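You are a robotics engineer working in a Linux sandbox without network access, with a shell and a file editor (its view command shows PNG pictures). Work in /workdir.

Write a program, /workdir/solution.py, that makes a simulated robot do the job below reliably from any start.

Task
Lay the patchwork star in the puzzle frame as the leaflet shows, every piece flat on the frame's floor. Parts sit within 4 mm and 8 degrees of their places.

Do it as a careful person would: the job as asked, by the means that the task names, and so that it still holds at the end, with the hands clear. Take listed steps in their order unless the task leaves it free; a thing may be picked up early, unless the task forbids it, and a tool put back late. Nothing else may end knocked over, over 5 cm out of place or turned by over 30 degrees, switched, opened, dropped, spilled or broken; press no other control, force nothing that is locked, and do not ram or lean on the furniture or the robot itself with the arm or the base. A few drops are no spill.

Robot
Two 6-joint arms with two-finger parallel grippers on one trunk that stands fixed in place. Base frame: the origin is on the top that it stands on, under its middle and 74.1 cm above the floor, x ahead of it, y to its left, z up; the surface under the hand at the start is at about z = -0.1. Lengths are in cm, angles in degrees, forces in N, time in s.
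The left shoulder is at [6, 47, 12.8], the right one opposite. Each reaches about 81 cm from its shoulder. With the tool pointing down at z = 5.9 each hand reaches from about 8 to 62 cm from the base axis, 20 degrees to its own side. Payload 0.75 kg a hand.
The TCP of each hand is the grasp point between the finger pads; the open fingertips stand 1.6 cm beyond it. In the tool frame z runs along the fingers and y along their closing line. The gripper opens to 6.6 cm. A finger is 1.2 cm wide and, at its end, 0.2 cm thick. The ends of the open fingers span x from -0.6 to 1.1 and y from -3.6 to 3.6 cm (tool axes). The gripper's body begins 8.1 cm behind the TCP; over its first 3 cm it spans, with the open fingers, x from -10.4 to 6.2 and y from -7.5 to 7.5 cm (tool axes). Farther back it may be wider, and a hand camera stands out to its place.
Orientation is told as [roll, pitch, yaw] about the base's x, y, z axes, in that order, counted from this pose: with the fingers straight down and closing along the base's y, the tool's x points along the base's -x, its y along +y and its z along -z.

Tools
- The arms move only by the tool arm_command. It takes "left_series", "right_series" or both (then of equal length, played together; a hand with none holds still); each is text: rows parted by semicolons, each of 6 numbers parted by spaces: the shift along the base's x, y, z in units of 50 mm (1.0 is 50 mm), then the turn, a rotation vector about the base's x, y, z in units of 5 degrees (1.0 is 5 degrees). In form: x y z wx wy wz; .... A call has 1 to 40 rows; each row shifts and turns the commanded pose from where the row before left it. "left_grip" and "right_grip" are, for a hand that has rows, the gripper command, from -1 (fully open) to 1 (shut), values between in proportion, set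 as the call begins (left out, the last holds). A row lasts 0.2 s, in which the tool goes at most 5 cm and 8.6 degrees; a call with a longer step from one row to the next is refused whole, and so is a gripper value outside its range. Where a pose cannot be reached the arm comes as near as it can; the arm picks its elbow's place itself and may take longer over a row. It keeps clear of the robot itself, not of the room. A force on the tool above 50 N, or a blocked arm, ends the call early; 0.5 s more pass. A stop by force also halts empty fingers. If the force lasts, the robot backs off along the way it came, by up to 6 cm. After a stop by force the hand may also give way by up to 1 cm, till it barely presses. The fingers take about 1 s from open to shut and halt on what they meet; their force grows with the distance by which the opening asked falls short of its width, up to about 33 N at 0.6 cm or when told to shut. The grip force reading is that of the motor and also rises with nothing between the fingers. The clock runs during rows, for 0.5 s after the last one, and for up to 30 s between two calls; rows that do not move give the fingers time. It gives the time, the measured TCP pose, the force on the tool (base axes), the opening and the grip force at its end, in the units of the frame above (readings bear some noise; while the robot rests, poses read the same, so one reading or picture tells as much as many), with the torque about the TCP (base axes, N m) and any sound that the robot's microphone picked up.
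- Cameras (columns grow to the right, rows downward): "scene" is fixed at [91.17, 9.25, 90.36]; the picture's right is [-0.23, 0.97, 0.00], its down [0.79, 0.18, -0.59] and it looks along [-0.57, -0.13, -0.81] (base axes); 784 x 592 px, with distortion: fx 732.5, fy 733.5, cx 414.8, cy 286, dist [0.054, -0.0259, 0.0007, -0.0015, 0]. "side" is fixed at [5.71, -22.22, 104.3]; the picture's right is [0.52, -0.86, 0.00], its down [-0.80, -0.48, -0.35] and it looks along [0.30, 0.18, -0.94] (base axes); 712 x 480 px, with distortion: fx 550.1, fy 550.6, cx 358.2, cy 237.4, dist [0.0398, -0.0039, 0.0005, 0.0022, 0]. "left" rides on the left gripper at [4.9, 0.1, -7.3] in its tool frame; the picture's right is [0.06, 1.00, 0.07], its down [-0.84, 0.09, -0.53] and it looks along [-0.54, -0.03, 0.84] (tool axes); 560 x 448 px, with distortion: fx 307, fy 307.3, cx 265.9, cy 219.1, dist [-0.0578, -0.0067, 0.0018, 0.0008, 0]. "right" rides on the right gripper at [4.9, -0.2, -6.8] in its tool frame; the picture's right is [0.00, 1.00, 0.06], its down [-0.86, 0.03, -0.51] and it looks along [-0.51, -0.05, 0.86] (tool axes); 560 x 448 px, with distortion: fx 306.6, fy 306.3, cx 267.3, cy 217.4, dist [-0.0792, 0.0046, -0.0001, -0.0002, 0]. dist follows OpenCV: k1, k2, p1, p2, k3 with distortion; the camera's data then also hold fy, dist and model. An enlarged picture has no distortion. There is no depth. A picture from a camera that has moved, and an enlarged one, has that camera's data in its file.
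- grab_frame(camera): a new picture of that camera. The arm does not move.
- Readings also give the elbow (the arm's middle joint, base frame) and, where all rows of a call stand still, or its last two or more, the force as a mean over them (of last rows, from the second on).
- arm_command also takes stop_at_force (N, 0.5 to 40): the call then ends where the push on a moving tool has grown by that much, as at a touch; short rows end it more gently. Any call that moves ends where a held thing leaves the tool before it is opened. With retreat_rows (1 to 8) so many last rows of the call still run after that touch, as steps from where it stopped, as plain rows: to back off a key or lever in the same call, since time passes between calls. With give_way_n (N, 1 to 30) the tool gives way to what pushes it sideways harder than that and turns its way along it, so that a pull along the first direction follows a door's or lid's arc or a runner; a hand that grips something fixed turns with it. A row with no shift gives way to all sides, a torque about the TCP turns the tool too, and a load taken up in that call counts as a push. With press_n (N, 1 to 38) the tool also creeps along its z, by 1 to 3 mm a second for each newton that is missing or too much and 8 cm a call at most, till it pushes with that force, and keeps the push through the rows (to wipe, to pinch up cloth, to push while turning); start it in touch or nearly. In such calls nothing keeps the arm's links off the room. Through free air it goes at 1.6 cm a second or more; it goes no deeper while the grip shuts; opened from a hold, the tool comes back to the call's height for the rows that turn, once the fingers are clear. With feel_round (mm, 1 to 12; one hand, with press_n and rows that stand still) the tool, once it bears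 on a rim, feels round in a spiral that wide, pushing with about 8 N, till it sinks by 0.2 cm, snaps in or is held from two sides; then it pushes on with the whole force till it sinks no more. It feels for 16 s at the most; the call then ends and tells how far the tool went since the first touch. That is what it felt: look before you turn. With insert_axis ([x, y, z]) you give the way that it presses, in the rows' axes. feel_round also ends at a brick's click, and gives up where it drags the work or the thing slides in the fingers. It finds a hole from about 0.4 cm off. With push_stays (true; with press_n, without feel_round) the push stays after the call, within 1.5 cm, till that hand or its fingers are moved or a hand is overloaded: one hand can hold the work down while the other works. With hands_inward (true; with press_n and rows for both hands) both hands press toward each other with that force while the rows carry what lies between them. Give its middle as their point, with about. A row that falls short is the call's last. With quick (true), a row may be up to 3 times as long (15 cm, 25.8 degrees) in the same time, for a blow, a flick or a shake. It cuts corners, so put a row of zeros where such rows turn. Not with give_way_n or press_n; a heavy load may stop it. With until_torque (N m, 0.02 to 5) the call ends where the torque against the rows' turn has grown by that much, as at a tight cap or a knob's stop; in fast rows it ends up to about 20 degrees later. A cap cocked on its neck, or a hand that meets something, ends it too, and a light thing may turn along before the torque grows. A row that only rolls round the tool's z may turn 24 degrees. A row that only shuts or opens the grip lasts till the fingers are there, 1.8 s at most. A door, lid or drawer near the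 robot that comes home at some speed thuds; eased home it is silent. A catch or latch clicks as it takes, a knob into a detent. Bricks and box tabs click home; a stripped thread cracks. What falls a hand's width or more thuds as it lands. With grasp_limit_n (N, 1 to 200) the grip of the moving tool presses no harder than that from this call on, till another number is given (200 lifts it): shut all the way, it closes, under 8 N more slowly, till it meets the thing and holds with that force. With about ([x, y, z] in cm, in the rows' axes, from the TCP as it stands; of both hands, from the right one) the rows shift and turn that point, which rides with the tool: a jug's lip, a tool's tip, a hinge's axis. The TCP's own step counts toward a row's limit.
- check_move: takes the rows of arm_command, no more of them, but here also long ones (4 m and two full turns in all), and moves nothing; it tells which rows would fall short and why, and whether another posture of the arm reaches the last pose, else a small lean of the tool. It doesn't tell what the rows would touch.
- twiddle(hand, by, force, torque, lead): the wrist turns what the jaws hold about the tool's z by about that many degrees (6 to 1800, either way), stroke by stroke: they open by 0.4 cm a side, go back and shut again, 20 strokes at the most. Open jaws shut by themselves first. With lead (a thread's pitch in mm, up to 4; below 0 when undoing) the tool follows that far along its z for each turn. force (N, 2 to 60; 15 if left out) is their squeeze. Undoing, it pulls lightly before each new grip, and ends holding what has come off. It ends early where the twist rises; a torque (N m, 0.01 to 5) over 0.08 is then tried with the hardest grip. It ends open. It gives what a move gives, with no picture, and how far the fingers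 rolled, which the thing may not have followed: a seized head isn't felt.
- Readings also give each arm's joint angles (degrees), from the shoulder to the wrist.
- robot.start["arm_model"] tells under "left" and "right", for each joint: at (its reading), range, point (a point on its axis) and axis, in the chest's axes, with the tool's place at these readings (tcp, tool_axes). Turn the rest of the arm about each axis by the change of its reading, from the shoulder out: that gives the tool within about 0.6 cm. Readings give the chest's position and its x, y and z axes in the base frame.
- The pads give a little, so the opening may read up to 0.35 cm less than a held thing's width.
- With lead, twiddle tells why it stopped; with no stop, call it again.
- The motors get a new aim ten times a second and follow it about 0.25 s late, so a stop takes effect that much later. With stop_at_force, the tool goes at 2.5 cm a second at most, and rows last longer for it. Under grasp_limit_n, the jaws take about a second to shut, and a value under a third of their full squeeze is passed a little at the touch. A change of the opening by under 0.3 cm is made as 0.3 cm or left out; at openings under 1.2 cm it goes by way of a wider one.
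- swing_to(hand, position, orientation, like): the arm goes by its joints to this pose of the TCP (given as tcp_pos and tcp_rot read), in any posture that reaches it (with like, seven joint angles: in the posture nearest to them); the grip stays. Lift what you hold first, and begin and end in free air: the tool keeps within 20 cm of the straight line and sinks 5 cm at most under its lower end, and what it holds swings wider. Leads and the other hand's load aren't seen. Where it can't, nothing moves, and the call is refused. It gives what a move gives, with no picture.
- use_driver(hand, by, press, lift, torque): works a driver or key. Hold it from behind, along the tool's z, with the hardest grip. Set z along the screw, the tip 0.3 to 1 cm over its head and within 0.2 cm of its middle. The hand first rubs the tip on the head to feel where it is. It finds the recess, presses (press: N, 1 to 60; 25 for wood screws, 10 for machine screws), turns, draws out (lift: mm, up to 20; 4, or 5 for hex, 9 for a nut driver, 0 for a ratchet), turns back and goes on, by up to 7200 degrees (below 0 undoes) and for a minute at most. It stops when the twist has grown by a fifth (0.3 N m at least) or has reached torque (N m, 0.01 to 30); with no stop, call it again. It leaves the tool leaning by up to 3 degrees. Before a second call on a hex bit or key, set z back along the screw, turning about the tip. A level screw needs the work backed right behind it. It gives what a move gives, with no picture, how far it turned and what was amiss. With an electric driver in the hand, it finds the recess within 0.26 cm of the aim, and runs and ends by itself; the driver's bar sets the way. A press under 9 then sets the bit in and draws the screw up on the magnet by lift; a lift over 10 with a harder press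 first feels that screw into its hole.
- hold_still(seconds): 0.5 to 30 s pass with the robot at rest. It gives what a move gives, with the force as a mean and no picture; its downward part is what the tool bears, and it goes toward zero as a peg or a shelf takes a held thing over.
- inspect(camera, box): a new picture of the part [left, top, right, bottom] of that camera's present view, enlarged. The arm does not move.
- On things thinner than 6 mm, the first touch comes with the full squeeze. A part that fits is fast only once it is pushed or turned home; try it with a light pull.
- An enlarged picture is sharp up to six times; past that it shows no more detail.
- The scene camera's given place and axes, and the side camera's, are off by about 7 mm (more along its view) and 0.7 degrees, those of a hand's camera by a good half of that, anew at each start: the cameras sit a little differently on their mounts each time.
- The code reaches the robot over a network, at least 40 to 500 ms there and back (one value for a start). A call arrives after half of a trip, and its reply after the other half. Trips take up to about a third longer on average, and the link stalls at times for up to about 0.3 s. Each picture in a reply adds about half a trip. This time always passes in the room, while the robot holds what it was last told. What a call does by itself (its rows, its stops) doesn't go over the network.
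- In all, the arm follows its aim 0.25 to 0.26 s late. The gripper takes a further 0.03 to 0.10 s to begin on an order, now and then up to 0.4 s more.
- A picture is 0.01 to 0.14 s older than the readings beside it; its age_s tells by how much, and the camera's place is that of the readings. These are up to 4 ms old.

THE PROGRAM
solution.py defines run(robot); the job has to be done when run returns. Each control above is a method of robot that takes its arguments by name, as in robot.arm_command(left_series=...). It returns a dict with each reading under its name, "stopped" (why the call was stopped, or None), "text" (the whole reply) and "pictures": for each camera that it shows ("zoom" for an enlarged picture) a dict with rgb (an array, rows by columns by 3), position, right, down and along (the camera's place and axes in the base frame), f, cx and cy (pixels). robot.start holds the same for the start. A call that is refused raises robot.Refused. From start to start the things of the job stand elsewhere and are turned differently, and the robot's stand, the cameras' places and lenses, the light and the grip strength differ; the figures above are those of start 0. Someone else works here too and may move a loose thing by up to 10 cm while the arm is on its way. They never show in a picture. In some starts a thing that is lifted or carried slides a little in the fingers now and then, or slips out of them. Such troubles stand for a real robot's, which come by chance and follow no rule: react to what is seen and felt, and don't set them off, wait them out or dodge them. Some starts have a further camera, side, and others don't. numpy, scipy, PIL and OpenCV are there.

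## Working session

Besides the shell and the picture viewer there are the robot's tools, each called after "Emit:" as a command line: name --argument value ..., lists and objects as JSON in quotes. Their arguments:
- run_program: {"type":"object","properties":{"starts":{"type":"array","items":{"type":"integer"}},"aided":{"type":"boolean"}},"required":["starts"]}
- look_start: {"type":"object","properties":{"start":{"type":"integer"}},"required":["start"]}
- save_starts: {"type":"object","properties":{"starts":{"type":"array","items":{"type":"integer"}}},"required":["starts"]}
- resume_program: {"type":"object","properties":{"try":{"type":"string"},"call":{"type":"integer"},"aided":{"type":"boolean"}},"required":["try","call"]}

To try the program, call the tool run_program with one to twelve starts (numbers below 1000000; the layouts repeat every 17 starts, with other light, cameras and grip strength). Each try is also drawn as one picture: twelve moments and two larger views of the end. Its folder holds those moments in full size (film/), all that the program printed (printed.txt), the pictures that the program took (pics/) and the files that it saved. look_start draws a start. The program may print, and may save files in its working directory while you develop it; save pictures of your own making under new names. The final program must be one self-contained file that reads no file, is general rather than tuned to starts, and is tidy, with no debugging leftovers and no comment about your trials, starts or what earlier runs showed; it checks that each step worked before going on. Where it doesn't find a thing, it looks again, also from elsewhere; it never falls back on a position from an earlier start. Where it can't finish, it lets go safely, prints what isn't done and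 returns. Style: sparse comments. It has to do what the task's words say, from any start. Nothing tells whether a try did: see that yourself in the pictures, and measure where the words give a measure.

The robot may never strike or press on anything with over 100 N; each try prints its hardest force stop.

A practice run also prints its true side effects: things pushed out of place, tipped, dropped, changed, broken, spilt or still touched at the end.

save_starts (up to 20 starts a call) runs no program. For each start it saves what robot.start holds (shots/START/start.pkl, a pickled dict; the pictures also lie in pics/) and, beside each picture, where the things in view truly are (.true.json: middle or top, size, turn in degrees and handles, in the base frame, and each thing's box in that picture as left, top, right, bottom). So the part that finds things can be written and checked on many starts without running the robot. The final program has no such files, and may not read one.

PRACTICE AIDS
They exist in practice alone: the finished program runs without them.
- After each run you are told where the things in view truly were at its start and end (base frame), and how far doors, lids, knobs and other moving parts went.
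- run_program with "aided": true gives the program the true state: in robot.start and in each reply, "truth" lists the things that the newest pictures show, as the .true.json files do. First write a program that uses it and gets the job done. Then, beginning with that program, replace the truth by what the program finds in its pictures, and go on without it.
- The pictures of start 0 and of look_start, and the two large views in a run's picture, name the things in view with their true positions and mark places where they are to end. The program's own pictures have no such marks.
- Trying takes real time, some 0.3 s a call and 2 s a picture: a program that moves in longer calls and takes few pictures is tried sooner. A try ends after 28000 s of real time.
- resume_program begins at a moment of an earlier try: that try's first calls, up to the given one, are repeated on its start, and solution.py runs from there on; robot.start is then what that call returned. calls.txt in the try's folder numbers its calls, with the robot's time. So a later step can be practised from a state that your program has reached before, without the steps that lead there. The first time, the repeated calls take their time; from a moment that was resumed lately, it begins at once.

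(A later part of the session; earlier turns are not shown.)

Emit:
run_program --starts '[0,1,2,3,4,5,6,7,8,9,10,11]' --aided true

```text
start 0: the program ran to its end; ended at 4 s after 3 calls; force stops 0; side effects: none; picture: runs/004_start0/film.png
truly, at the start (base frame, cm): puzzle frame middle [35.3, 1.4, 1.0], turned -97.0 degrees; large square middle [45.9, -27.1, 1.7], turned 55.0 degrees; red triangle middle [40.6, 36.1, 1.7], turned -97.0 degrees; red triangle middle [39.1, 30.1, 1.7], turned 160.0 degrees; red triangle middle [50.4, 20.6, 1.7], turned -95.0 degrees; red triangle middle [41.1, -40.2, 1.7], turned -83.0 degrees; blue triangle middle [30.4, 21.7, 1.7], turned 140.0 degrees; blue triangle middle [30.3, 37.2, 1.7], turned -35.0 degrees; blue triangle middle [47.7, 28.2, 1.7], turned -120.0 degrees; blue triangle middle [49.8, -35.1, 1.7], turned -115.0 degrees; large triangle middle [29.6, -21.4, 1.7], turned 141.0 degrees; large triangle middle [14.2, -23.8, 1.2], turned -40.0 degrees; large triangle middle [34.6, -24.4, 1.7], turned 76.0 degrees; large triangle middle [34.2, -37.1, 1.7], turned 175.0 degrees; small square middle [14.3, 24.9, 1.2], turned 13.0 degrees; small square middle [42.1, 20.6, 1.7], turned -152.0 degrees
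truly, at the end (base frame, cm): puzzle frame middle [35.3, 1.4, 1.0], turned -97.0 degrees; large square middle [45.9, -27.1, 1.7], turned 55.0 degrees; red triangle middle [40.6, 36.1, 1.7], turned -97.0 degrees; red triangle middle [39.1, 30.1, 1.7], turned 160.0 degrees; red triangle middle [50.4, 20.6, 1.7], turned -95.0 degrees; red triangle middle [41.1, -40.2, 1.7], turned -83.0 degrees; blue triangle middle [30.4, 21.7, 1.7], turned 140.0 degrees; blue triangle middle [30.3, 37.2, 1.7], turned -35.0 degrees; blue triangle middle [47.7, 28.2, 1.7], turned -120.0 degrees; blue triangle middle [49.8, -35.1, 1.7], turned -115.0 degrees; large triangle middle [29.6, -21.4, 1.7], turned 141.0 degrees; large triangle middle [14.2, -23.8, 1.2], turned -40.0 degrees; large triangle middle [34.6, -24.4, 1.7], turned 76.0 degrees; large triangle middle [34.2, -37.1, 1.7], turned 175.0 degrees; small square middle [14.3, 24.9, 1.2], turned 13.0 degrees; small square middle [42.1, 20.6, 1.7], turned -152.0 degrees

start 1: the program ran to its end; ended at 4 s after 3 calls; force stops 0; side effects: none; picture: runs/004_start1/film.png
truly, at the start (base frame, cm): puzzle frame middle [41.1, 4.3, 0.4], turned 107.0 degrees; large square middle [47.8, -20.0, 1.2], turned 6.0 degrees; red triangle middle [27.5, 25.2, 1.2], turned 170.0 degrees; red triangle middle [35.0, 36.1, 1.2], turned 71.0 degrees; red triangle middle [45.6, 26.0, 1.2], turned 171.0 degrees; red triangle middle [48.9, -33.7, 1.2], turned 78.0 degrees; blue triangle middle [21.6, 41.1, 1.2], turned 31.0 degrees; blue triangle middle [35.7, 43.1, 1.2], turned -92.0 degrees; blue triangle middle [42.3, 35.3, 1.2], turned -123.0 degrees; blue triangle middle [34.0, 29.0, 1.2], turned 43.0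 degrees; large triangle middle [30.9, -18.5, 1.2], turned -58.0 degrees; large triangle middle [29.4, -34.3, 1.2], turned 160.0 degrees; large triangle middle [36.5, -20.8, 1.2], turned -38.0 degrees; large triangle middle [35.9, -33.1, 1.2], turned 152.0 degrees; small square middle [26.0, 33.1, 1.2], turned -179.0 degrees; small square middle [43.0, -34.8, 1.2], turned 167.0 degrees
truly, at the end (base frame, cm): puzzle frame middle [41.1, 4.3, 0.4], turned 107.0 degrees; large square middle [47.8, -20.0, 1.2], turned 6.0 degrees; red triangle middle [27.5, 25.2, 1.2], turned 170.0 degrees; red triangle middle [35.0, 36.1, 1.2], turned 71.0 degrees; red triangle middle [45.6, 26.0, 1.2], turned 171.0 degrees; red triangle middle [48.9, -33.7, 1.2], turned 78.0 degrees; blue triangle middle [21.6, 41.1, 1.2], turned 31.0 degrees; blue triangle middle [35.7, 43.1, 1.2], turned -92.0 degrees; blue triangle middle [42.3, 35.3, 1.2], turned -123.0 degrees; blue triangle middle [34.0, 29.0, 1.2], turned 43.0 degrees; large triangle middle [30.9, -18.5, 1.2], turned -58.0 degrees; large triangle middle [29.4, -34.3, 1.2], turned 160.0 degrees; large triangle middle [36.5, -20.8, 1.2], turned -38.0 degrees; large triangle middle [35.9, -33.1, 1.2], turned 152.0 degrees; small square middle [26.0, 33.1, 1.2], turned -179.0 degrees; small square middle [43.0, -34.8, 1.2], turned 167.0 degrees

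start 2: the program ran to its end; ended at 4 s after 3 calls; force stops 0; side effects: none; picture: runs/004_start2/film.png
truly, at the start (base frame, cm): puzzle frame middle [32.8, -2.3, 0.8], turned -85.0 degrees; large square middle [44.2, -30.2, 1.6], turned 94.0 degrees; red triangle middle [26.3, 20.1, 1.6], turned -95.0 degrees; red triangle middle [44.5, 28.8, 1.6], turned -171.0 degrees; red triangle middle [46.7, 18.8, 1.6], turned -171.0 degrees; red triangle middle [47.8, -45.3, 1.6], turned 99.0 degrees; blue triangle middle [27.8, 35.8, 1.6], turned -16.0 degrees; blue triangle middle [33.8, 36.7, 1.6], turned -171.0 degrees; blue triangle middle [35.9, 25.5, 1.6], turned 135.0 degrees; blue triangle middle [47.8, -38.7, 1.6], turned -78.0 degrees; large triangle middle [26.7, -31.4, 1.6], turned 122.0 degrees; large triangle middle [25.2, -41.8, 1.6], turned 143.0 degrees; large triangle middle [37.1, -28.7, 1.6], turned -47.0 degrees; large triangle middle [36.1, -42.6, 1.6], turned -40.0 degrees; small square middle [26.3, 27.5, 1.6], turned -40.0 degrees; small square middle [38.5, 17.1, 1.6], turned 27.0 degrees
truly, at the end (base frame, cm): puzzle frame middle [32.8, -2.3, 0.8], turned -85.0 degrees; large square middle [44.2, -30.2, 1.6], turned 94.0 degrees; red triangle middle [26.3, 20.1, 1.6], turned -95.0 degrees; red triangle middle [44.5, 28.8, 1.6], turned -171.0 degrees; red triangle middle [46.7, 18.8, 1.6], turned -171.0 degrees; red triangle middle [47.8, -45.3, 1.6], turned 99.0 degrees; blue triangle middle [27.8, 35.8, 1.6], turned -16.0 degrees; blue triangle middle [33.8, 36.7, 1.6], turned -171.0 degrees; blue triangle middle [35.9, 25.5, 1.6], turned 135.0 degrees; blue triangle middle [47.8, -38.7, 1.6], turned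 -78.0 degrees; large triangle middle [26.7, -31.4, 1.6], turned 122.0 degrees; large triangle middle [25.2, -41.8, 1.6], turned 143.0 degrees; large triangle middle [37.1, -28.7, 1.6], turned -47.0 degrees; large triangle middle [36.1, -42.6, 1.6], turned -40.0 degrees; small square middle [26.3, 27.5, 1.6], turned -40.0 degrees; small square middle [38.5, 17.1, 1.6], turned 27.0 degrees

start 3: the program ran to its end; ended at 4 s after 3 calls; force stops 0; side effects: none; picture: runs/004_start3/film.png
truly, at the start (base frame, cm): puzzle frame middle [26.4, 1.2, 0.3], turned -151.0 degrees; large square middle [41.6, -20.9, 1.1], turned 91.0 degrees; blue triangle middle [44.3, 19.7, 1.1], turned -84.0 degrees; blue triangle middle [36.4, 37.2, 1.1], turned 91.0 degrees; blue triangle middle [44.9, 27.1, 1.1], turned 116.0 degrees; blue triangle middle [44.0, -31.4, 1.1], turned -126.0 degrees; red triangle middle [28.9, 40.2, 1.1], turned 159.0 degrees; red triangle middle [28.9, 25.3, 1.1], turned 76.0 degrees; red triangle middle [38.0, 31.8, 1.1], turned 0.0 degrees; red triangle middle [42.4, -37.2, 1.1], turned 86.0 degrees; large triangle middle [22.4, -25.2, 1.1], turned 164.0 degrees; large triangle middle [12.0, -32.1, 0.6], turned 132.0 degrees; large triangle middle [29.9, -21.9, 1.1], turned 127.0 degrees; large triangle middle [32.5, -36.9, 1.1], turned -76.0 degrees; small square middle [28.4, 31.8, 1.1], turned -165.0 degrees; small square middle [35.7, 24.6, 1.1], turned 69.0 degrees
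truly, at the end (base frame, cm): puzzle frame middle [26.4, 1.2, 0.3], turned -151.0 degrees; large square middle [41.6, -20.9, 1.1], turned 91.0 degrees; blue triangle middle [44.3, 19.7, 1.1], turned -84.0 degrees; blue triangle middle [36.4, 37.2, 1.1], turned 91.0 degrees; blue triangle middle [44.9, 27.1, 1.1], turned 116.0 degrees; blue triangle middle [44.0, -31.4, 1.1], turned -126.0 degrees; red triangle middle [28.9, 40.2, 1.1], turned 159.0 degrees; red triangle middle [28.9, 25.3, 1.1], turned 76.0 degrees; red triangle middle [38.0, 31.8, 1.1], turned 0.0 degrees; red triangle middle [42.4, -37.2, 1.1], turned 86.0 degrees; large triangle middle [22.4, -25.2, 1.1], turned 164.0 degrees; large triangle middle [12.0, -32.1, 0.6], turned 132.0 degrees; large triangle middle [29.9, -21.9, 1.1], turned 127.0 degrees; large triangle middle [32.5, -36.9, 1.1], turned -76.0 degrees; small square middle [28.4, 31.8, 1.1], turned -165.0 degrees; small square middle [35.7, 24.6, 1.1], turned 69.0 degrees

start 4: the program ran to its end; ended at 4 s after 3 calls; force stops 0; side effects: none; picture: runs/004_start4/film.png
truly, at the start (base frame, cm): puzzle frame middle [35.9, 0.0, 0.7], turned -86.0 degrees; large square middle [43.6, -23.1, 1.5], turned 81.0 degrees; red triangle middle [23.4, 34.7, 1.5], turned -57.0 degrees; red triangle middle [47.7, -34.6, 1.5], turned -76.0 degrees; red triangle middle [43.2, 19.3, 1.5], turned -131.0 degrees; red triangle middle [48.8, -37.2, 1.5], turned 110.0 degrees; blue triangle middle [28.5, 20.1, 1.5], turned 4.0 degrees; blue triangle middle [33.7, 39.2, 1.5], turned 11.0 degrees; blue triangle middle [34.0, 31.8, 1.5], turned 44.0 degrees; blue triangle middle [42.0, 31.3, 1.5], turned 41.0 degrees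; large triangle middle [13.3, -21.1, 1.0], turned 144.0 degrees; large triangle middle [26.2, -40.3, 1.5], turned 144.0 degrees; large triangle middle [36.3, -25.9, 1.5], turned -43.0 degrees; large triangle middle [34.0, -40.2, 1.5], turned -170.0 degrees; small square middle [10.2, 12.9, 1.0], turned -70.0 degrees; small square middle [32.4, 22.8, 1.5], turned 59.0 degrees
truly, at the end (base frame, cm): puzzle frame middle [35.9, 0.0, 0.7], turned -86.0 degrees; large square middle [43.6, -23.1, 1.5], turned 81.0 degrees; red triangle middle [23.4, 34.7, 1.5], turned -57.0 degrees; red triangle middle [47.7, -34.6, 1.5], turned -76.0 degrees; red triangle middle [43.2, 19.3, 1.5], turned -131.0 degrees; red triangle middle [48.8, -37.2, 1.5], turned 110.0 degrees; blue triangle middle [28.5, 20.1, 1.5], turned 4.0 degrees; blue triangle middle [33.7, 39.2, 1.5], turned 11.0 degrees; blue triangle middle [34.0, 31.8, 1.5], turned 44.0 degrees; blue triangle middle [42.0, 31.3, 1.5], turned 41.0 degrees; large triangle middle [13.3, -21.1, 1.0], turned 144.0 degrees; large triangle middle [26.2, -40.3, 1.5], turned 144.0 degrees; large triangle middle [36.3, -25.9, 1.5], turned -43.0 degrees; large triangle middle [34.0, -40.2, 1.5], turned -170.0 degrees; small square middle [10.2, 12.9, 1.0], turned -70.0 degrees; small square middle [32.4, 22.8, 1.5], turned 59.0 degrees

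start 5: the program ran to its end; ended at 4 s after 3 calls; force stops 0; side effects: none; picture: runs/004_start5/film.png
truly, at the start (base frame, cm): puzzle frame middle [35.2, -15.5, 0.9], turned -90.0 degrees; large square middle [38.5, -38.7, 1.7], turned 172.0 degrees; red triangle middle [34.1, 23.7, 1.7], turned -169.0 degrees; red triangle middle [39.7, 15.9, 1.7], turned 131.0 degrees; red triangle middle [31.4, 9.8, 1.7], turned 72.0 degrees; red triangle middle [41.1, -53.5, 1.7], turned 81.0 degrees; blue triangle middle [16.9, 5.0, 1.2], turned -35.0 degrees; blue triangle middle [38.8, 24.0, 1.7], turned 134.0 degrees; blue triangle middle [46.3, 15.2, 1.7], turned 144.0 degrees; blue triangle middle [40.6, -49.3, 1.7], turned -128.0 degrees; large triangle middle [13.0, -30.5, 1.2], turned -51.0 degrees; large triangle middle [19.8, -52.8, 1.7], turned 153.0 degrees; large triangle middle [25.8, -36.7, 1.7], turned 55.0 degrees; large triangle middle [25.6, -51.9, 1.7], turned 114.0 degrees; small square middle [44.6, 4.7, 1.7], turned 114.0 degrees; small square middle [37.5, 7.7, 1.7], turned 22.0 degrees
truly, at the end (base frame, cm): puzzle frame middle [35.2, -15.5, 0.9], turned -90.0 degrees; large square middle [38.5, -38.7, 1.7], turned 172.0 degrees; red triangle middle [34.1, 23.7, 1.7], turned -169.0 degrees; red triangle middle [39.7, 15.9, 1.7], turned 131.0 degrees; red triangle middle [31.4, 9.8, 1.7], turned 72.0 degrees; red triangle middle [41.1, -53.5, 1.7], turned 81.0 degrees; blue triangle middle [16.9, 5.0, 1.2], turned -35.0 degrees; blue triangle middle [38.8, 24.0, 1.7], turned 134.0 degrees; blue triangle middle [46.3, 15.2, 1.7], turned 144.0 degrees; blue triangle middle [40.6, -49.3, 1.7], turned -128.0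 degrees; large triangle middle [13.0, -30.5, 1.2], turned -51.0 degrees; large triangle middle [19.8, -52.8, 1.7], turned 153.0 degrees; large triangle middle [25.8, -36.7, 1.7], turned 55.0 degrees; large triangle middle [25.6, -51.9, 1.7], turned 114.0 degrees; small square middle [44.6, 4.7, 1.7], turned 114.0 degrees; small square middle [37.5, 7.7, 1.7], turned 22.0 degrees

start 6: the program ran to its end; ended at 4 s after 3 calls; force stops 0; side effects: none; picture: runs/004_start6/film.png
truly, at the start (base frame, cm): puzzle frame middle [36.7, -7.5, 0.3], turned -79.0 degrees; large square middle [38.8, -32.4, 1.0], turned -146.0 degrees; red triangle middle [15.3, 20.1, 0.6], turned 82.0 degrees; red triangle middle [44.8, 16.3, 1.0], turned 94.0 degrees; red triangle middle [39.3, 33.1, 1.0], turned -170.0 degrees; red triangle middle [38.6, -47.7, 1.0], turned 98.0 degrees; blue triangle middle [29.1, 16.8, 1.0], turned 77.0 degrees; blue triangle middle [38.2, 26.4, 1.0], turned -81.0 degrees; blue triangle middle [45.1, 22.8, 1.0], turned 20.0 degrees; blue triangle middle [40.6, -42.7, 1.0], turned 173.0 degrees; large triangle middle [24.3, -29.9, 1.0], turned -32.0 degrees; large triangle middle [22.1, -42.2, 1.0], turned -65.0 degrees; large triangle middle [28.4, -30.1, 1.0], turned 164.0 degrees; large triangle middle [27.2, -40.0, 1.0], turned 96.0 degrees; small square middle [30.4, 23.2, 1.0], turned 176.0 degrees; small square middle [38.9, 16.5, 1.0], turned 52.0 degrees
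truly, at the end (base frame, cm): puzzle frame middle [36.7, -7.5, 0.3], turned -79.0 degrees; large square middle [38.8, -32.4, 1.0], turned -146.0 degrees; red triangle middle [15.3, 20.1, 0.6], turned 82.0 degrees; red triangle middle [44.8, 16.3, 1.0], turned 94.0 degrees; red triangle middle [39.3, 33.1, 1.0], turned -170.0 degrees; red triangle middle [38.6, -47.7, 1.0], turned 98.0 degrees; blue triangle middle [29.1, 16.8, 1.0], turned 77.0 degrees; blue triangle middle [38.2, 26.4, 1.0], turned -81.0 degrees; blue triangle middle [45.1, 22.8, 1.0], turned 20.0 degrees; blue triangle middle [40.6, -42.7, 1.0], turned 173.0 degrees; large triangle middle [24.3, -29.9, 1.0], turned -32.0 degrees; large triangle middle [22.1, -42.2, 1.0], turned -65.0 degrees; large triangle middle [28.4, -30.1, 1.0], turned 164.0 degrees; large triangle middle [27.2, -40.0, 1.0], turned 96.0 degrees; small square middle [30.4, 23.2, 1.0], turned 176.0 degrees; small square middle [38.9, 16.5, 1.0], turned 52.0 degrees

start 7: the program ran to its end; ended at 4 s after 3 calls; force stops 0; side effects: none; picture: runs/004_start7/film.png
truly, at the start (base frame, cm): puzzle frame middle [25.9, 6.8, 0.5], turned 8.0 degrees; large square middle [43.8, -24.5, 1.2], turned 66.0 degrees; red triangle middle [39.8, 28.3, 1.2], turned 25.0 degrees; red triangle middle [39.4, 35.7, 1.2], turned 177.0 degrees; red triangle middle [33.0, 45.8, 1.2], turned 45.0 degrees; red triangle middle [36.4, -38.3, 1.2], turned 67.0 degrees; blue triangle middle [26.5, 44.3, 1.2], turned 100.0 degrees; blue triangle middle [25.1, 29.3, 1.2], turned -177.0 degrees; blue triangle middle [31.7, -34.7, 1.2], turned -176.0 degrees; blue triangle middle [32.6, 36.3, 1.2], turned 117.0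 degrees; large triangle middle [27.2, -16.4, 1.2], turned -28.0 degrees; large triangle middle [20.1, -26.8, 1.2], turned 143.0 degrees; large triangle middle [32.0, -20.0, 1.2], turned 114.0 degrees; large triangle middle [26.2, -29.4, 1.2], turned 113.0 degrees; small square middle [27.2, 36.0, 1.2], turned -96.0 degrees; small square middle [33.0, 30.2, 1.2], turned 22.0 degrees
truly, at the end (base frame, cm): puzzle frame middle [25.9, 6.8, 0.5], turned 8.0 degrees; large square middle [43.8, -24.5, 1.2], turned 66.0 degrees; red triangle middle [39.8, 28.3, 1.2], turned 25.0 degrees; red triangle middle [39.4, 35.7, 1.2], turned 177.0 degrees; red triangle middle [33.0, 45.8, 1.2], turned 45.0 degrees; red triangle middle [36.4, -38.3, 1.2], turned 67.0 degrees; blue triangle middle [26.5, 44.3, 1.2], turned 100.0 degrees; blue triangle middle [25.1, 29.3, 1.2], turned -177.0 degrees; blue triangle middle [31.7, -34.7, 1.2], turned -176.0 degrees; blue triangle middle [32.6, 36.3, 1.2], turned 117.0 degrees; large triangle middle [27.2, -16.4, 1.2], turned -28.0 degrees; large triangle middle [20.1, -26.8, 1.2], turned 143.0 degrees; large triangle middle [32.0, -20.0, 1.2], turned 114.0 degrees; large triangle middle [26.2, -29.4, 1.2], turned 113.0 degrees; small square middle [27.2, 36.0, 1.2], turned -96.0 degrees; small square middle [33.0, 30.2, 1.2], turned 22.0 degrees

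start 8: the program ran to its end; ended at 4 s after 3 calls; force stops 0; side effects: none; picture: runs/004_start8/film.png
truly, at the start (base frame, cm): puzzle frame middle [37.0, 8.6, 1.1], turned -94.0 degrees; large square middle [44.6, -18.7, 1.9], turned 91.0 degrees; red triangle middle [25.5, 27.5, 1.9], turned 87.0 degrees; red triangle middle [35.9, 34.6, 1.9], turned -159.0 degrees; red triangle middle [43.5, 30.0, 1.9], turned -6.0 degrees; red triangle middle [48.1, -35.4, 1.9], turned 85.0 degrees; blue triangle middle [26.6, 47.5, 1.9], turned 42.0 degrees; blue triangle middle [36.6, 46.0, 1.9], turned -158.0 degrees; blue triangle middle [44.0, 35.4, 1.9], turned -23.0 degrees; blue triangle middle [48.1, -30.0, 1.9], turned -128.0 degrees; large triangle middle [15.9, -17.0, 1.4], turned -12.0 degrees; large triangle middle [10.4, -28.2, 1.4], turned -4.0 degrees; large triangle middle [36.5, -20.5, 1.9], turned -42.0 degrees; large triangle middle [32.8, -31.7, 1.9], turned -174.0 degrees; small square middle [26.1, 38.4, 1.9], turned 83.0 degrees; small square middle [34.3, 30.5, 1.9], turned 177.0 degrees
truly, at the end (base frame, cm): puzzle frame middle [37.0, 8.6, 1.1], turned -94.0 degrees; large square middle [44.6, -18.7, 1.9], turned 91.0 degrees; red triangle middle [25.5, 27.5, 1.9], turned 87.0 degrees; red triangle middle [35.9, 34.6, 1.9], turned -159.0 degrees; red triangle middle [43.5, 30.0, 1.9], turned -6.0 degrees; red triangle middle [48.1, -35.4, 1.9], turned 85.0 degrees; blue triangle middle [26.6, 47.5, 1.9], turned 42.0 degrees; blue triangle middle [36.6, 46.0, 1.9], turned -158.0 degrees; blue triangle middle [44.0, 35.4, 1.9], turned -23.0 degrees; blue triangle middle [48.1, -30.0, 1.9], turned -128.0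 degrees; large triangle middle [15.9, -17.0, 1.4], turned -12.0 degrees; large triangle middle [10.4, -28.2, 1.4], turned -4.0 degrees; large triangle middle [36.5, -20.5, 1.9], turned -42.0 degrees; large triangle middle [32.8, -31.7, 1.9], turned -174.0 degrees; small square middle [26.1, 38.4, 1.9], turned 83.0 degrees; small square middle [34.3, 30.5, 1.9], turned 177.0 degrees

start 9: the program ran to its end; ended at 4 s after 3 calls; force stops 0; side effects: none; picture: runs/004_start9/film.png
truly, at the start (base frame, cm): puzzle frame middle [36.7, 5.5, 0.7], turned -88.0 degrees; large square middle [40.7, -19.3, 1.5], turned 122.0 degrees; red triangle middle [16.5, 24.9, 1.1], turned -124.0 degrees; red triangle middle [36.0, 43.8, 1.5], turned -89.0 degrees; red triangle middle [30.7, 27.5, 1.5], turned 2.0 degrees; red triangle middle [46.1, 33.6, 1.5], turned -120.0 degrees; blue triangle middle [38.5, 36.3, 1.5], turned 158.0 degrees; blue triangle middle [47.6, 26.0, 1.5], turned -27.0 degrees; blue triangle middle [44.4, -28.2, 1.5], turned -98.0 degrees; blue triangle middle [42.4, -34.9, 1.5], turned 106.0 degrees; large triangle middle [9.1, -31.3, 1.1], turned -160.0 degrees; large triangle middle [26.7, -33.6, 1.5], turned -49.0 degrees; large triangle middle [28.4, -16.1, 1.5], turned 75.0 degrees; large triangle middle [33.4, -30.2, 1.5], turned -50.0 degrees; small square middle [28.5, 35.0, 1.5], turned 173.0 degrees; small square middle [38.7, 23.6, 1.5], turned 0.0 degrees
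truly, at the end (base frame, cm): puzzle frame middle [36.7, 5.5, 0.7], turned -88.0 degrees; large square middle [40.7, -19.3, 1.5], turned 122.0 degrees; red triangle middle [16.5, 24.9, 1.1], turned -124.0 degrees; red triangle middle [36.0, 43.8, 1.5], turned -89.0 degrees; red triangle middle [30.7, 27.5, 1.5], turned 2.0 degrees; red triangle middle [46.1, 33.6, 1.5], turned -120.0 degrees; blue triangle middle [38.5, 36.3, 1.5], turned 158.0 degrees; blue triangle middle [47.6, 26.0, 1.5], turned -27.0 degrees; blue triangle middle [44.4, -28.2, 1.5], turned -98.0 degrees; blue triangle middle [42.4, -34.9, 1.5], turned 106.0 degrees; large triangle middle [9.1, -31.3, 1.1], turned -160.0 degrees; large triangle middle [26.7, -33.6, 1.5], turned -49.0 degrees; large triangle middle [28.4, -16.1, 1.5], turned 75.0 degrees; large triangle middle [33.4, -30.2, 1.5], turned -50.0 degrees; small square middle [28.5, 35.0, 1.5], turned 173.0 degrees; small square middle [38.7, 23.6, 1.5], turned 0.0 degrees

start 10: the program ran to its end; ended at 4 s after 3 calls; force stops 0; side effects: none; picture: runs/004_start10/film.png
truly, at the start (base frame, cm): puzzle frame middle [35.6, -5.2, 1.1], turned -100.0 degrees; large square middle [40.5, -28.5, 1.9], turned 98.0 degrees; red triangle middle [42.0, 24.1, 1.9], turned 126.0 degrees; red triangle middle [36.8, 24.4, 1.9], turned 86.0 degrees; red triangle middle [27.0, 35.0, 1.9], turned -106.0 degrees; red triangle middle [40.6, -46.3, 1.9], turned 98.0 degrees; blue triangle middle [16.4, 11.8, 1.4], turned -87.0 degrees; blue triangle middle [33.0, 32.9, 1.9], turned 149.0 degrees; blue triangle middle [46.4, 16.9, 1.9], turned -22.0 degrees; blue triangle middle [43.9, -39.8, 1.9], turned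 -123.0 degrees; large triangle middle [8.8, -19.4, 1.4], turned 58.0 degrees; large triangle middle [8.7, -30.6, 1.4], turned 167.0 degrees; large triangle middle [31.0, -30.1, 1.9], turned -11.0 degrees; large triangle middle [25.3, -42.3, 1.9], turned 26.0 degrees; small square middle [27.7, 25.6, 1.9], turned -139.0 degrees; small square middle [33.8, 16.4, 1.9], turned 108.0 degrees
truly, at the end (base frame, cm): puzzle frame middle [35.6, -5.2, 1.1], turned -100.0 degrees; large square middle [40.5, -28.5, 1.9], turned 98.0 degrees; red triangle middle [42.0, 24.1, 1.9], turned 126.0 degrees; red triangle middle [36.8, 24.4, 1.9], turned 86.0 degrees; red triangle middle [27.0, 35.0, 1.9], turned -106.0 degrees; red triangle middle [40.6, -46.3, 1.9], turned 98.0 degrees; blue triangle middle [16.4, 11.8, 1.4], turned -87.0 degrees; blue triangle middle [33.0, 32.9, 1.9], turned 149.0 degrees; blue triangle middle [46.4, 16.9, 1.9], turned -22.0 degrees; blue triangle middle [43.9, -39.8, 1.9], turned -123.0 degrees; large triangle middle [8.8, -19.4, 1.4], turned 58.0 degrees; large triangle middle [8.7, -30.6, 1.4], turned 167.0 degrees; large triangle middle [31.0, -30.1, 1.9], turned -11.0 degrees; large triangle middle [25.3, -42.3, 1.9], turned 26.0 degrees; small square middle [27.7, 25.6, 1.9], turned -139.0 degrees; small square middle [33.8, 16.4, 1.9], turned 108.0 degrees

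start 11: the program ran to its end; ended at 4 s after 3 calls; force stops 0; side effects: none; picture: runs/004_start11/film.png
truly, at the start (base frame, cm): puzzle frame middle [36.0, 1.9, 0.7], turned -175.0 degrees; large square middle [46.0, -27.2, 1.5], turned -125.0 degrees; red triangle middle [42.9, 22.4, 1.5], turned -102.0 degrees; red triangle middle [43.9, 30.2, 1.5], turned 148.0 degrees; red triangle middle [30.4, 38.5, 1.5], turned -67.0 degrees; red triangle middle [45.7, -44.2, 1.5], turned 81.0 degrees; blue triangle middle [29.1, 21.3, 1.5], turned -7.0 degrees; blue triangle middle [22.3, 39.0, 1.5], turned 62.0 degrees; blue triangle middle [34.7, 29.3, 1.5], turned 8.0 degrees; blue triangle middle [46.1, -37.6, 1.5], turned -118.0 degrees; large triangle middle [20.8, -26.2, 1.0], turned -31.0 degrees; large triangle middle [27.3, -40.5, 1.5], turned -35.0 degrees; large triangle middle [33.6, -29.6, 1.5], turned -141.0 degrees; large triangle middle [35.9, -38.9, 1.5], turned -79.0 degrees; small square middle [23.1, 29.8, 1.5], turned -179.0 degrees; small square middle [35.2, 22.7, 1.5], turned 69.0 degrees
truly, at the end (base frame, cm): puzzle frame middle [36.0, 1.9, 0.7], turned -175.0 degrees; large square middle [46.0, -27.2, 1.5], turned -125.0 degrees; red triangle middle [42.9, 22.4, 1.5], turned -102.0 degrees; red triangle middle [43.9, 30.2, 1.5], turned 148.0 degrees; red triangle middle [30.4, 38.5, 1.5], turned -67.0 degrees; red triangle middle [45.7, -44.2, 1.5], turned 81.0 degrees; blue triangle middle [29.1, 21.3, 1.5], turned -7.0 degrees; blue triangle middle [22.3, 39.0, 1.5], turned 62.0 degrees; blue triangle middle [34.7, 29.3, 1.5], turned 8.0 degrees; blue triangle middle [46.1, -37.6, 1.5], turned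 -118.0 degrees; large triangle middle [20.8, -26.2, 1.0], turned -31.0 degrees; large triangle middle [27.3, -40.5, 1.5], turned -35.0 degrees; large triangle middle [33.6, -29.6, 1.5], turned -141.0 degrees; large triangle middle [35.9, -38.9, 1.5], turned -79.0 degrees; small square middle [23.1, 29.8, 1.5], turned -179.0 degrees; small square middle [35.2, 22.7, 1.5], turned 69.0 degrees
```

```bash
cd /workdir; ls runs/004_start0; python -c "
import pickle,cv2,numpy as np
ims=[]
for s in range(12):
    a,r=pickle.load(open(f'runs/004_start{s}/leaf.pkl','rb'))
    im=np.ascontiguousarray(r['pictures']['zoom']['rgb'][::-1,::-1,::-1]); im=cv2.resize(im,(500,400)); cv2.putText(im,str(s),(5,25),0,0.9,(0,255,255),2); ims.append(im)
cv2.imwrite('tmp/a.png',np.vstack([np.hstack(ims[i:i+4]) for i in range(0,12,4)]))
"
```

```text
calls.txt
film
film.png
leaf.pkl
pics
printed.txt
solution.py
```

View /workdir/tmp/a.png

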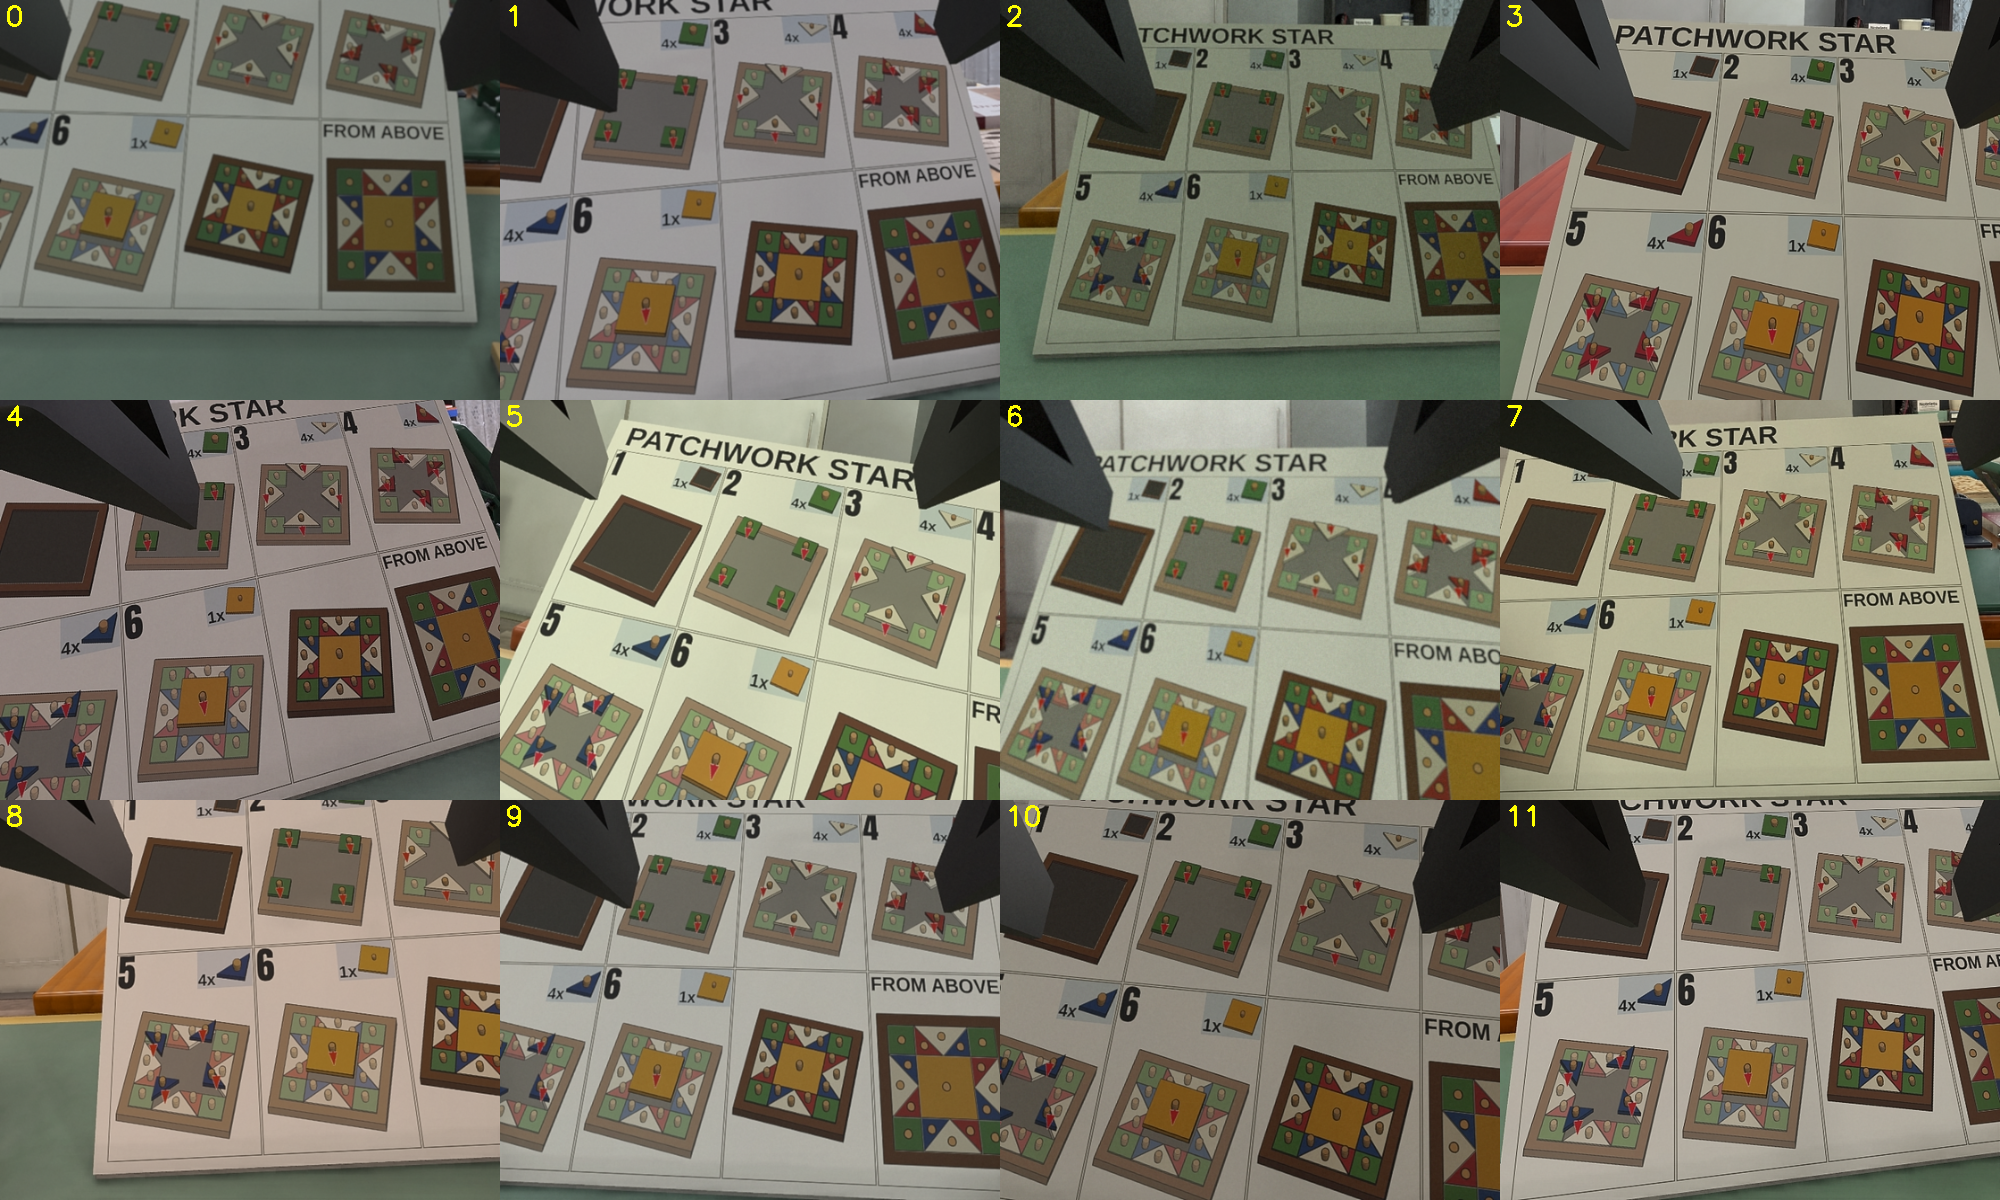

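```bash
cd /workdir; python -c "
import pickle,cv2,numpy as np
ims=[]
for s in (7,3):
    a,r=pickle.load(open(f'runs/004_start{s}/leaf.pkl','rb'))
    im=np.ascontiguousarray(r['pictures']['zoom']['rgb'][::-1,::-1,::-1])[200:]; ims.append(cv2.resize(im,None,fx=2.4,fy=2.4,interpolation=cv2.INTER_CUBIC))
cv2.imwrite('tmp/a.png',np.vstack([i[:,:1330] for i in ims]))
for s in range(20):
    d=pickle.load(open(f'shots/{s}/start.pkl','rb'))
    for h in ('left','right'):
        from scipy.spatial.transform import Rotation as R
        Rt=R.from_euler('xyz',d[h+'_tcp_rot'],degrees=True).as_matrix()@np.diag([-1,1,-1])
        p=d['pictures'][h]
        print(s,h[0],np.round(Rt.T@(p['position']-d[h+'_tcp_pos']),1),np.round(Rt.T@p['along'],2),np.round(Rt.T@p['right'],2),p['f'],end=' | ')
    print(d['arm_model']['left']['point'][1],d['arm_model']['right']['point'][1],d['chest position'][2])
"
```

```text
0 l [ 4.8  0.1 -7.2] [-0.53 -0.03  0.84] [0.06 1.   0.07] 307.0 | 0 r [ 4.9 -0.2 -6.7] [-0.51 -0.05  0.86] [0.   1.   0.05] 306.6 | [6.0, 47.0, 0.0] [6.0, -47.0, 0.0] 12.8
1 l [ 5.5  0.2 -6.9] [-0.5   0.03  0.86] [ 0.07  1.   -0.  ] 230.5 | 1 r [ 5.6  0.8 -7. ] [-0.59 -0.1   0.8 ] [-0.16  0.99  0.01] 295.8 | [6.0, 47.0, 0.0] [6.0, -47.0, 0.0] 12.81
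2 l [ 5.3 -0.2 -7. ] [-0.56 -0.03  0.83] [0.05 1.   0.07] 257.5 | 2 r [ 5.3  0.8 -7. ] [-0.63 -0.    0.78] [0.   1.   0.01] 239.4 | [6.0, 47.0, 0.0] [6.0, -47.0, 0.0] 12.79
3 l [ 4.8 -0.5 -7. ] [-0.58  0.02  0.81] [ 0.02  1.   -0.  ] 281.3 | 3 r [ 5.2  0.7 -7. ] [-0.64 -0.08  0.77] [-0.08  1.    0.03] 267.8 | [6.0, 47.0, 0.0] [6.0, -47.0, 0.0] 12.82
4 l [ 4.4  0.  -6.6] [-0.62  0.02  0.78] [0.11 0.99 0.07] 290.8 | 4 r [ 4.8  0.9 -7.1] [-0.61  0.01  0.79] [-0.06  1.   -0.06] 277.5 | [6.0, 47.0, 0.0] [6.0, -47.0, 0.0] 12.8
5 l [ 5.   0.2 -7.1] [-0.51 -0.02  0.86] [0.02 1.   0.04] 248.7 | 5 r [ 5.2 -0.  -6.6] [-0.57 -0.04  0.82] [0.   1.   0.05] 289.8 | [6.0, 47.0, 0.0] [6.0, -47.0, 0.0] 12.82
6 l [ 4.8 -0.9 -7. ] [-0.56  0.09  0.83] [ 0.07  1.   -0.06] 277.0 | 6 r [ 4.5 -0.2 -6.9] [-0.59 -0.02  0.81] [-0.08  1.   -0.04] 252.0 | [6.0, 47.0, 0.0] [6.0, -47.0, 0.0] 12.81
7 l [ 4.8 -0.1 -6.7] [-0.6  -0.02  0.8 ] [0.09 0.99 0.08] 252.4 | 7 r [ 5.2  0.7 -6.9] [-0.53  0.03  0.85] [-0.07  0.99 -0.08] 264.2 | [6.0, 47.0, 0.0] [6.0, -47.0, 0.0] 12.81
8 l [ 4.7 -0.6 -6.6] [-0.64  0.01  0.77] [0.11 0.99 0.08] 268.2 | 8 r [ 5.1  0.9 -7.1] [-0.51 -0.    0.86] [-0.07  1.   -0.04] 305.1 | [6.0, 47.0, 0.0] [6.0, -47.0, 0.0] 12.79
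9 l [ 4.4  0.2 -6.7] [-0.61 -0.01  0.79] [0.06 1.   0.06] 256.4 | 9 r [ 5.2  0.6 -6.8] [-0.62 -0.04  0.78] [-0.    1.    0.05] 274.1 | [6.0, 47.0, 0.0] [6.0, -47.0, 0.0] 12.8
10 l [ 4.8 -0.5 -6.7] [-0.58  0.01  0.81] [ 0.    1.   -0.01] 266.1 | 10 r [ 4.5 -0.1 -6.7] [-0.52 -0.05  0.85] [-0.03  1.    0.04] 292.7 | [6.0, 47.0, 0.0] [6.0, -47.0, 0.0] 12.78
11 l [ 5.2 -0.3 -7.1] [-0.59 -0.02  0.81] [0.04 1.   0.05] 321.7 | 11 r [ 4.7  0.5 -6.9] [-0.58 -0.01  0.81] [-0.01  1.   -0.  ] 280.3 | [6.0, 47.0, 0.0] [6.0, -47.0, 0.0] 12.8
12 l [ 5.3 -0.  -6.6] [-0.53  0.03  0.85] [ 0.02  1.   -0.02] 308.1 | 12 r [ 5.2  0.8 -7.1] [-0.57 -0.09  0.82] [-0.03  1.    0.08] 276.2 | [6.0, 47.0, 0.0] [6.0, -47.0, 0.0] 12.8
13 l [ 5.6 -0.3 -7.2] [-0.51  0.06  0.86] [ 0.05  1.   -0.04] 295.2 | 13 r [ 5.6  0.2 -7.2] [-0.58  0.01  0.81] [-0.09  0.99 -0.08] 275.5 | [6.0, 47.0, 0.0] [6.0, -47.0, 0.0] 12.8
14 l [ 5.  -0.1 -6.7] [-0.51  0.04  0.86] [0.12 0.99 0.03] 286.7 | 14 r [ 4.6  0.5 -6.7] [-0.56  0.01  0.83] [-0.03  1.   -0.03] 270.1 | [6.0, 47.0, 0.0] [6.0, -47.0, 0.0] 12.78
15 l [ 4.8 -0.1 -7.1] [-0.63 -0.01  0.78] [0.04 1.   0.04] 275.7 | 15 r [ 5.1  0.6 -6.8] [-0.51 -0.03  0.86] [-0.02  1.    0.02] 279.3 | [6.0, 47.0, 0.0] [6.0, -47.0, 0.0] 12.8
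16 l [ 4.4  0.1 -6.8] [-0.55  0.04  0.84] [-0.    1.   -0.04] 259.9 | 16 r [ 5.6  0.4 -7. ] [-0.55 -0.06  0.83] [0.01 1.   0.08] 266.9 | [6.0, 47.0, 0.0] [6.0, -47.0, 0.0] 12.8
17 l [ 4.9 -0.9 -7.2] [-0.62  0.01  0.79] [0.12 0.99 0.09] 279.3 | 17 r [ 4.8  0.8 -7.2] [-0.61 -0.03  0.79] [0.02 1.   0.06] 277.8 | [6.0, 47.0, 0.0] [6.0, -47.0, 0.0] 12.8
18 l [ 5.1  0.  -6.6] [-0.58  0.1   0.81] [ 0.03  0.99 -0.1 ] 300.5 | 18 r [ 4.6 -0.  -6.7] [-0.6  -0.06  0.8 ] [-0.13  0.99 -0.02] 264.8 | [6.0, 47.0, 0.0] [6.0, -47.0, 0.0] 12.8
19 l [ 5.3  0.1 -6.7] [-0.54  0.08  0.84] [ 0.08  1.   -0.04] 295.0 | 19 r [ 5.5  0.4 -7.3] [-0.59 -0.06  0.81] [-0.12  0.99 -0.01] 279.3 | [6.0, 47.0, 0.0] [6.0, -47.0, 0.0] 12.8
```

View /workdir/tmp/a.png

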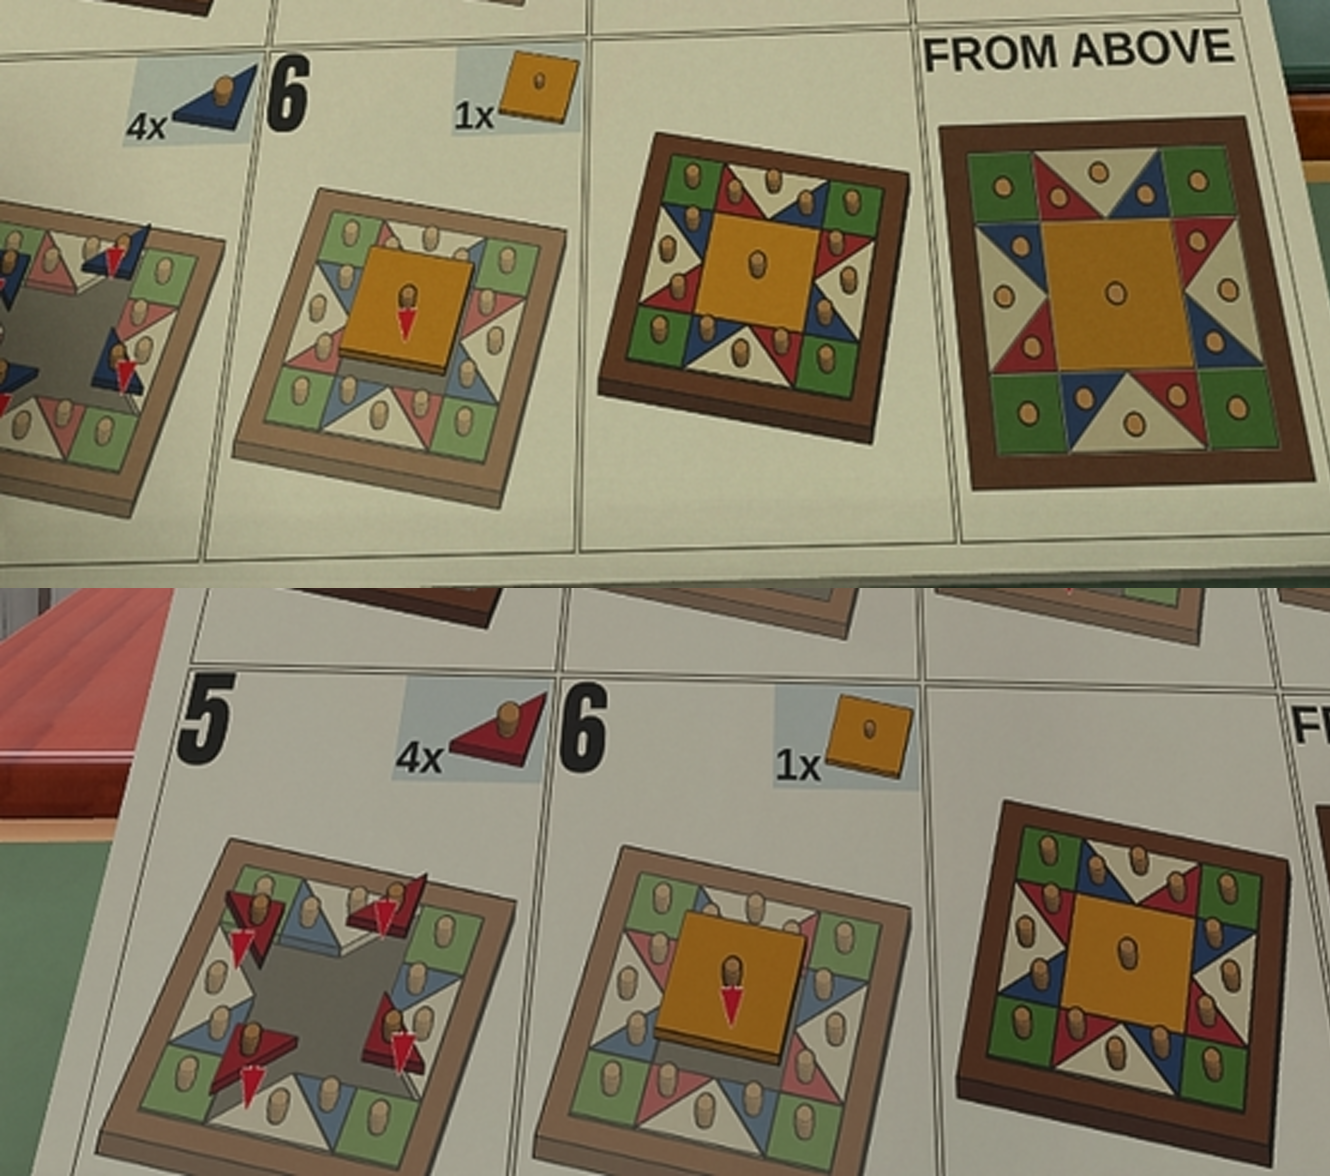

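```bash
cd /workdir; df -h . | tail -1; cat > dev/base.py <<'E'
import numpy as np, pickle, cv2
from scipy.spatial.transform import Rotation as Rot
DOWN=np.diag([-1.,1,-1])
def rz(a): return Rot.from_euler('z',a,degrees=True).as_matrix()
def ry(a): return Rot.from_euler('y',a,degrees=True).as_matrix()
def tool(yaw,lean=0): return rz(yaw)@ry(-lean)@DOWN
class Bot:
    def __init__(s,robot):
        s.r=robot; s.last=robot.start; s.log=[('start',robot.start)]
        s.cmd={h:s.pose(h) for h in ('left','right')}
    def pose(s,h):
        return np.array(s.last[h+'_tcp_pos']),Rot.from_euler('xyz',s.last[h+'_tcp_rot'],degrees=True).as_matrix()@DOWN
    def go(s,h,p=None,R=None,speed=3.,grip=None,still=0,n=None,**kw):
        p0,R0=s.cmd[h]
        p=p0 if p is None else np.array(p,float); R=R0 if R is None else R
        d=p-p0; w=Rot.from_matrix(R@R0.T).as_rotvec(degrees=True)
        n=n or int(max(1,np.ceil(np.linalg.norm(d)/speed),np.ceil(np.linalg.norm(w)/8)))
        row=' '.join(f'{v:.5f}' for v in np.r_[d/5/n,w/5/n])
        a={h+'_series':';'.join([row]*n+['0 0 0 0 0 0']*still)}
        if grip is not None: a[h+'_grip']=grip
        s.last=s.r.arm_command(**a,**kw); s.cmd[h]=(p,R)
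        s.log.append(('move',h,p,R,s.last))
        q,Q=s.pose(h)
        print(h[0],'cmd',np.round(p,2),'err',np.round(q-p,2),np.round(Rot.from_matrix(Q@R.T).as_rotvec(degrees=True),1),s.last[h+'_joint angles'],'F',s.last[h+'_wrist_force'],s.last[h+'_opening'],s.last[h+'_grasp_force'],s.last['stopped'])
        return s.last
    def snap(s,c,tag=''):
        r=s.r.grab_frame(camera=c); s.log.append(('pic',c,tag,r['pictures'][c],s.last,r.get('truth'))); return r['pictures'][c]
    def zoom(s,c,box,tag=''):
        r=s.r.inspect(camera=c,box=[int(b) for b in box]); s.log.append(('zoom',c,tag,r['pictures']['zoom'],s.last,r.get('truth'))); return r['pictures']['zoom']
    def save(s): pickle.dump(s.log,open('log.pkl','wb'))
E
cat > solution.py <<'E'
import sys,os; sys.path.insert(0,'/workdir/dev')
from base import *
def run(robot):
    print(os.getcwd())
    b=Bot(robot)
    try:
        b.go('left',[28,42,25])
        h='right'
        for yaw,p in ((55,[35,-2,20]),(10,[33,-2,16]),(-45,[33,-2,16]),(-100,[33,-2,16]),(100,[33,-2,16]),(170,[33,-2,16]),(55,[33,-2,12]),(55,[32,-3,8])):
            if yaw==100: b.go(h,p,tool(0))
            b.go(h,p,tool(yaw),still=2); b.snap(h,'frame')
        c=np.array([32,-3,8.])
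        b.go(h,c,still=2); b.go(h,c,still=2)
        for ax in range(3):
            for k in (1,2,3,4,5,6,4,2,0,-2,-4,0):
                b.go(h,c+np.eye(3)[ax]*k*0.15,still=1); b.snap(h,'step')
    finally: b.save()
E
```

```text
/dev/vda        252G  1.6G   80G   2% /
```

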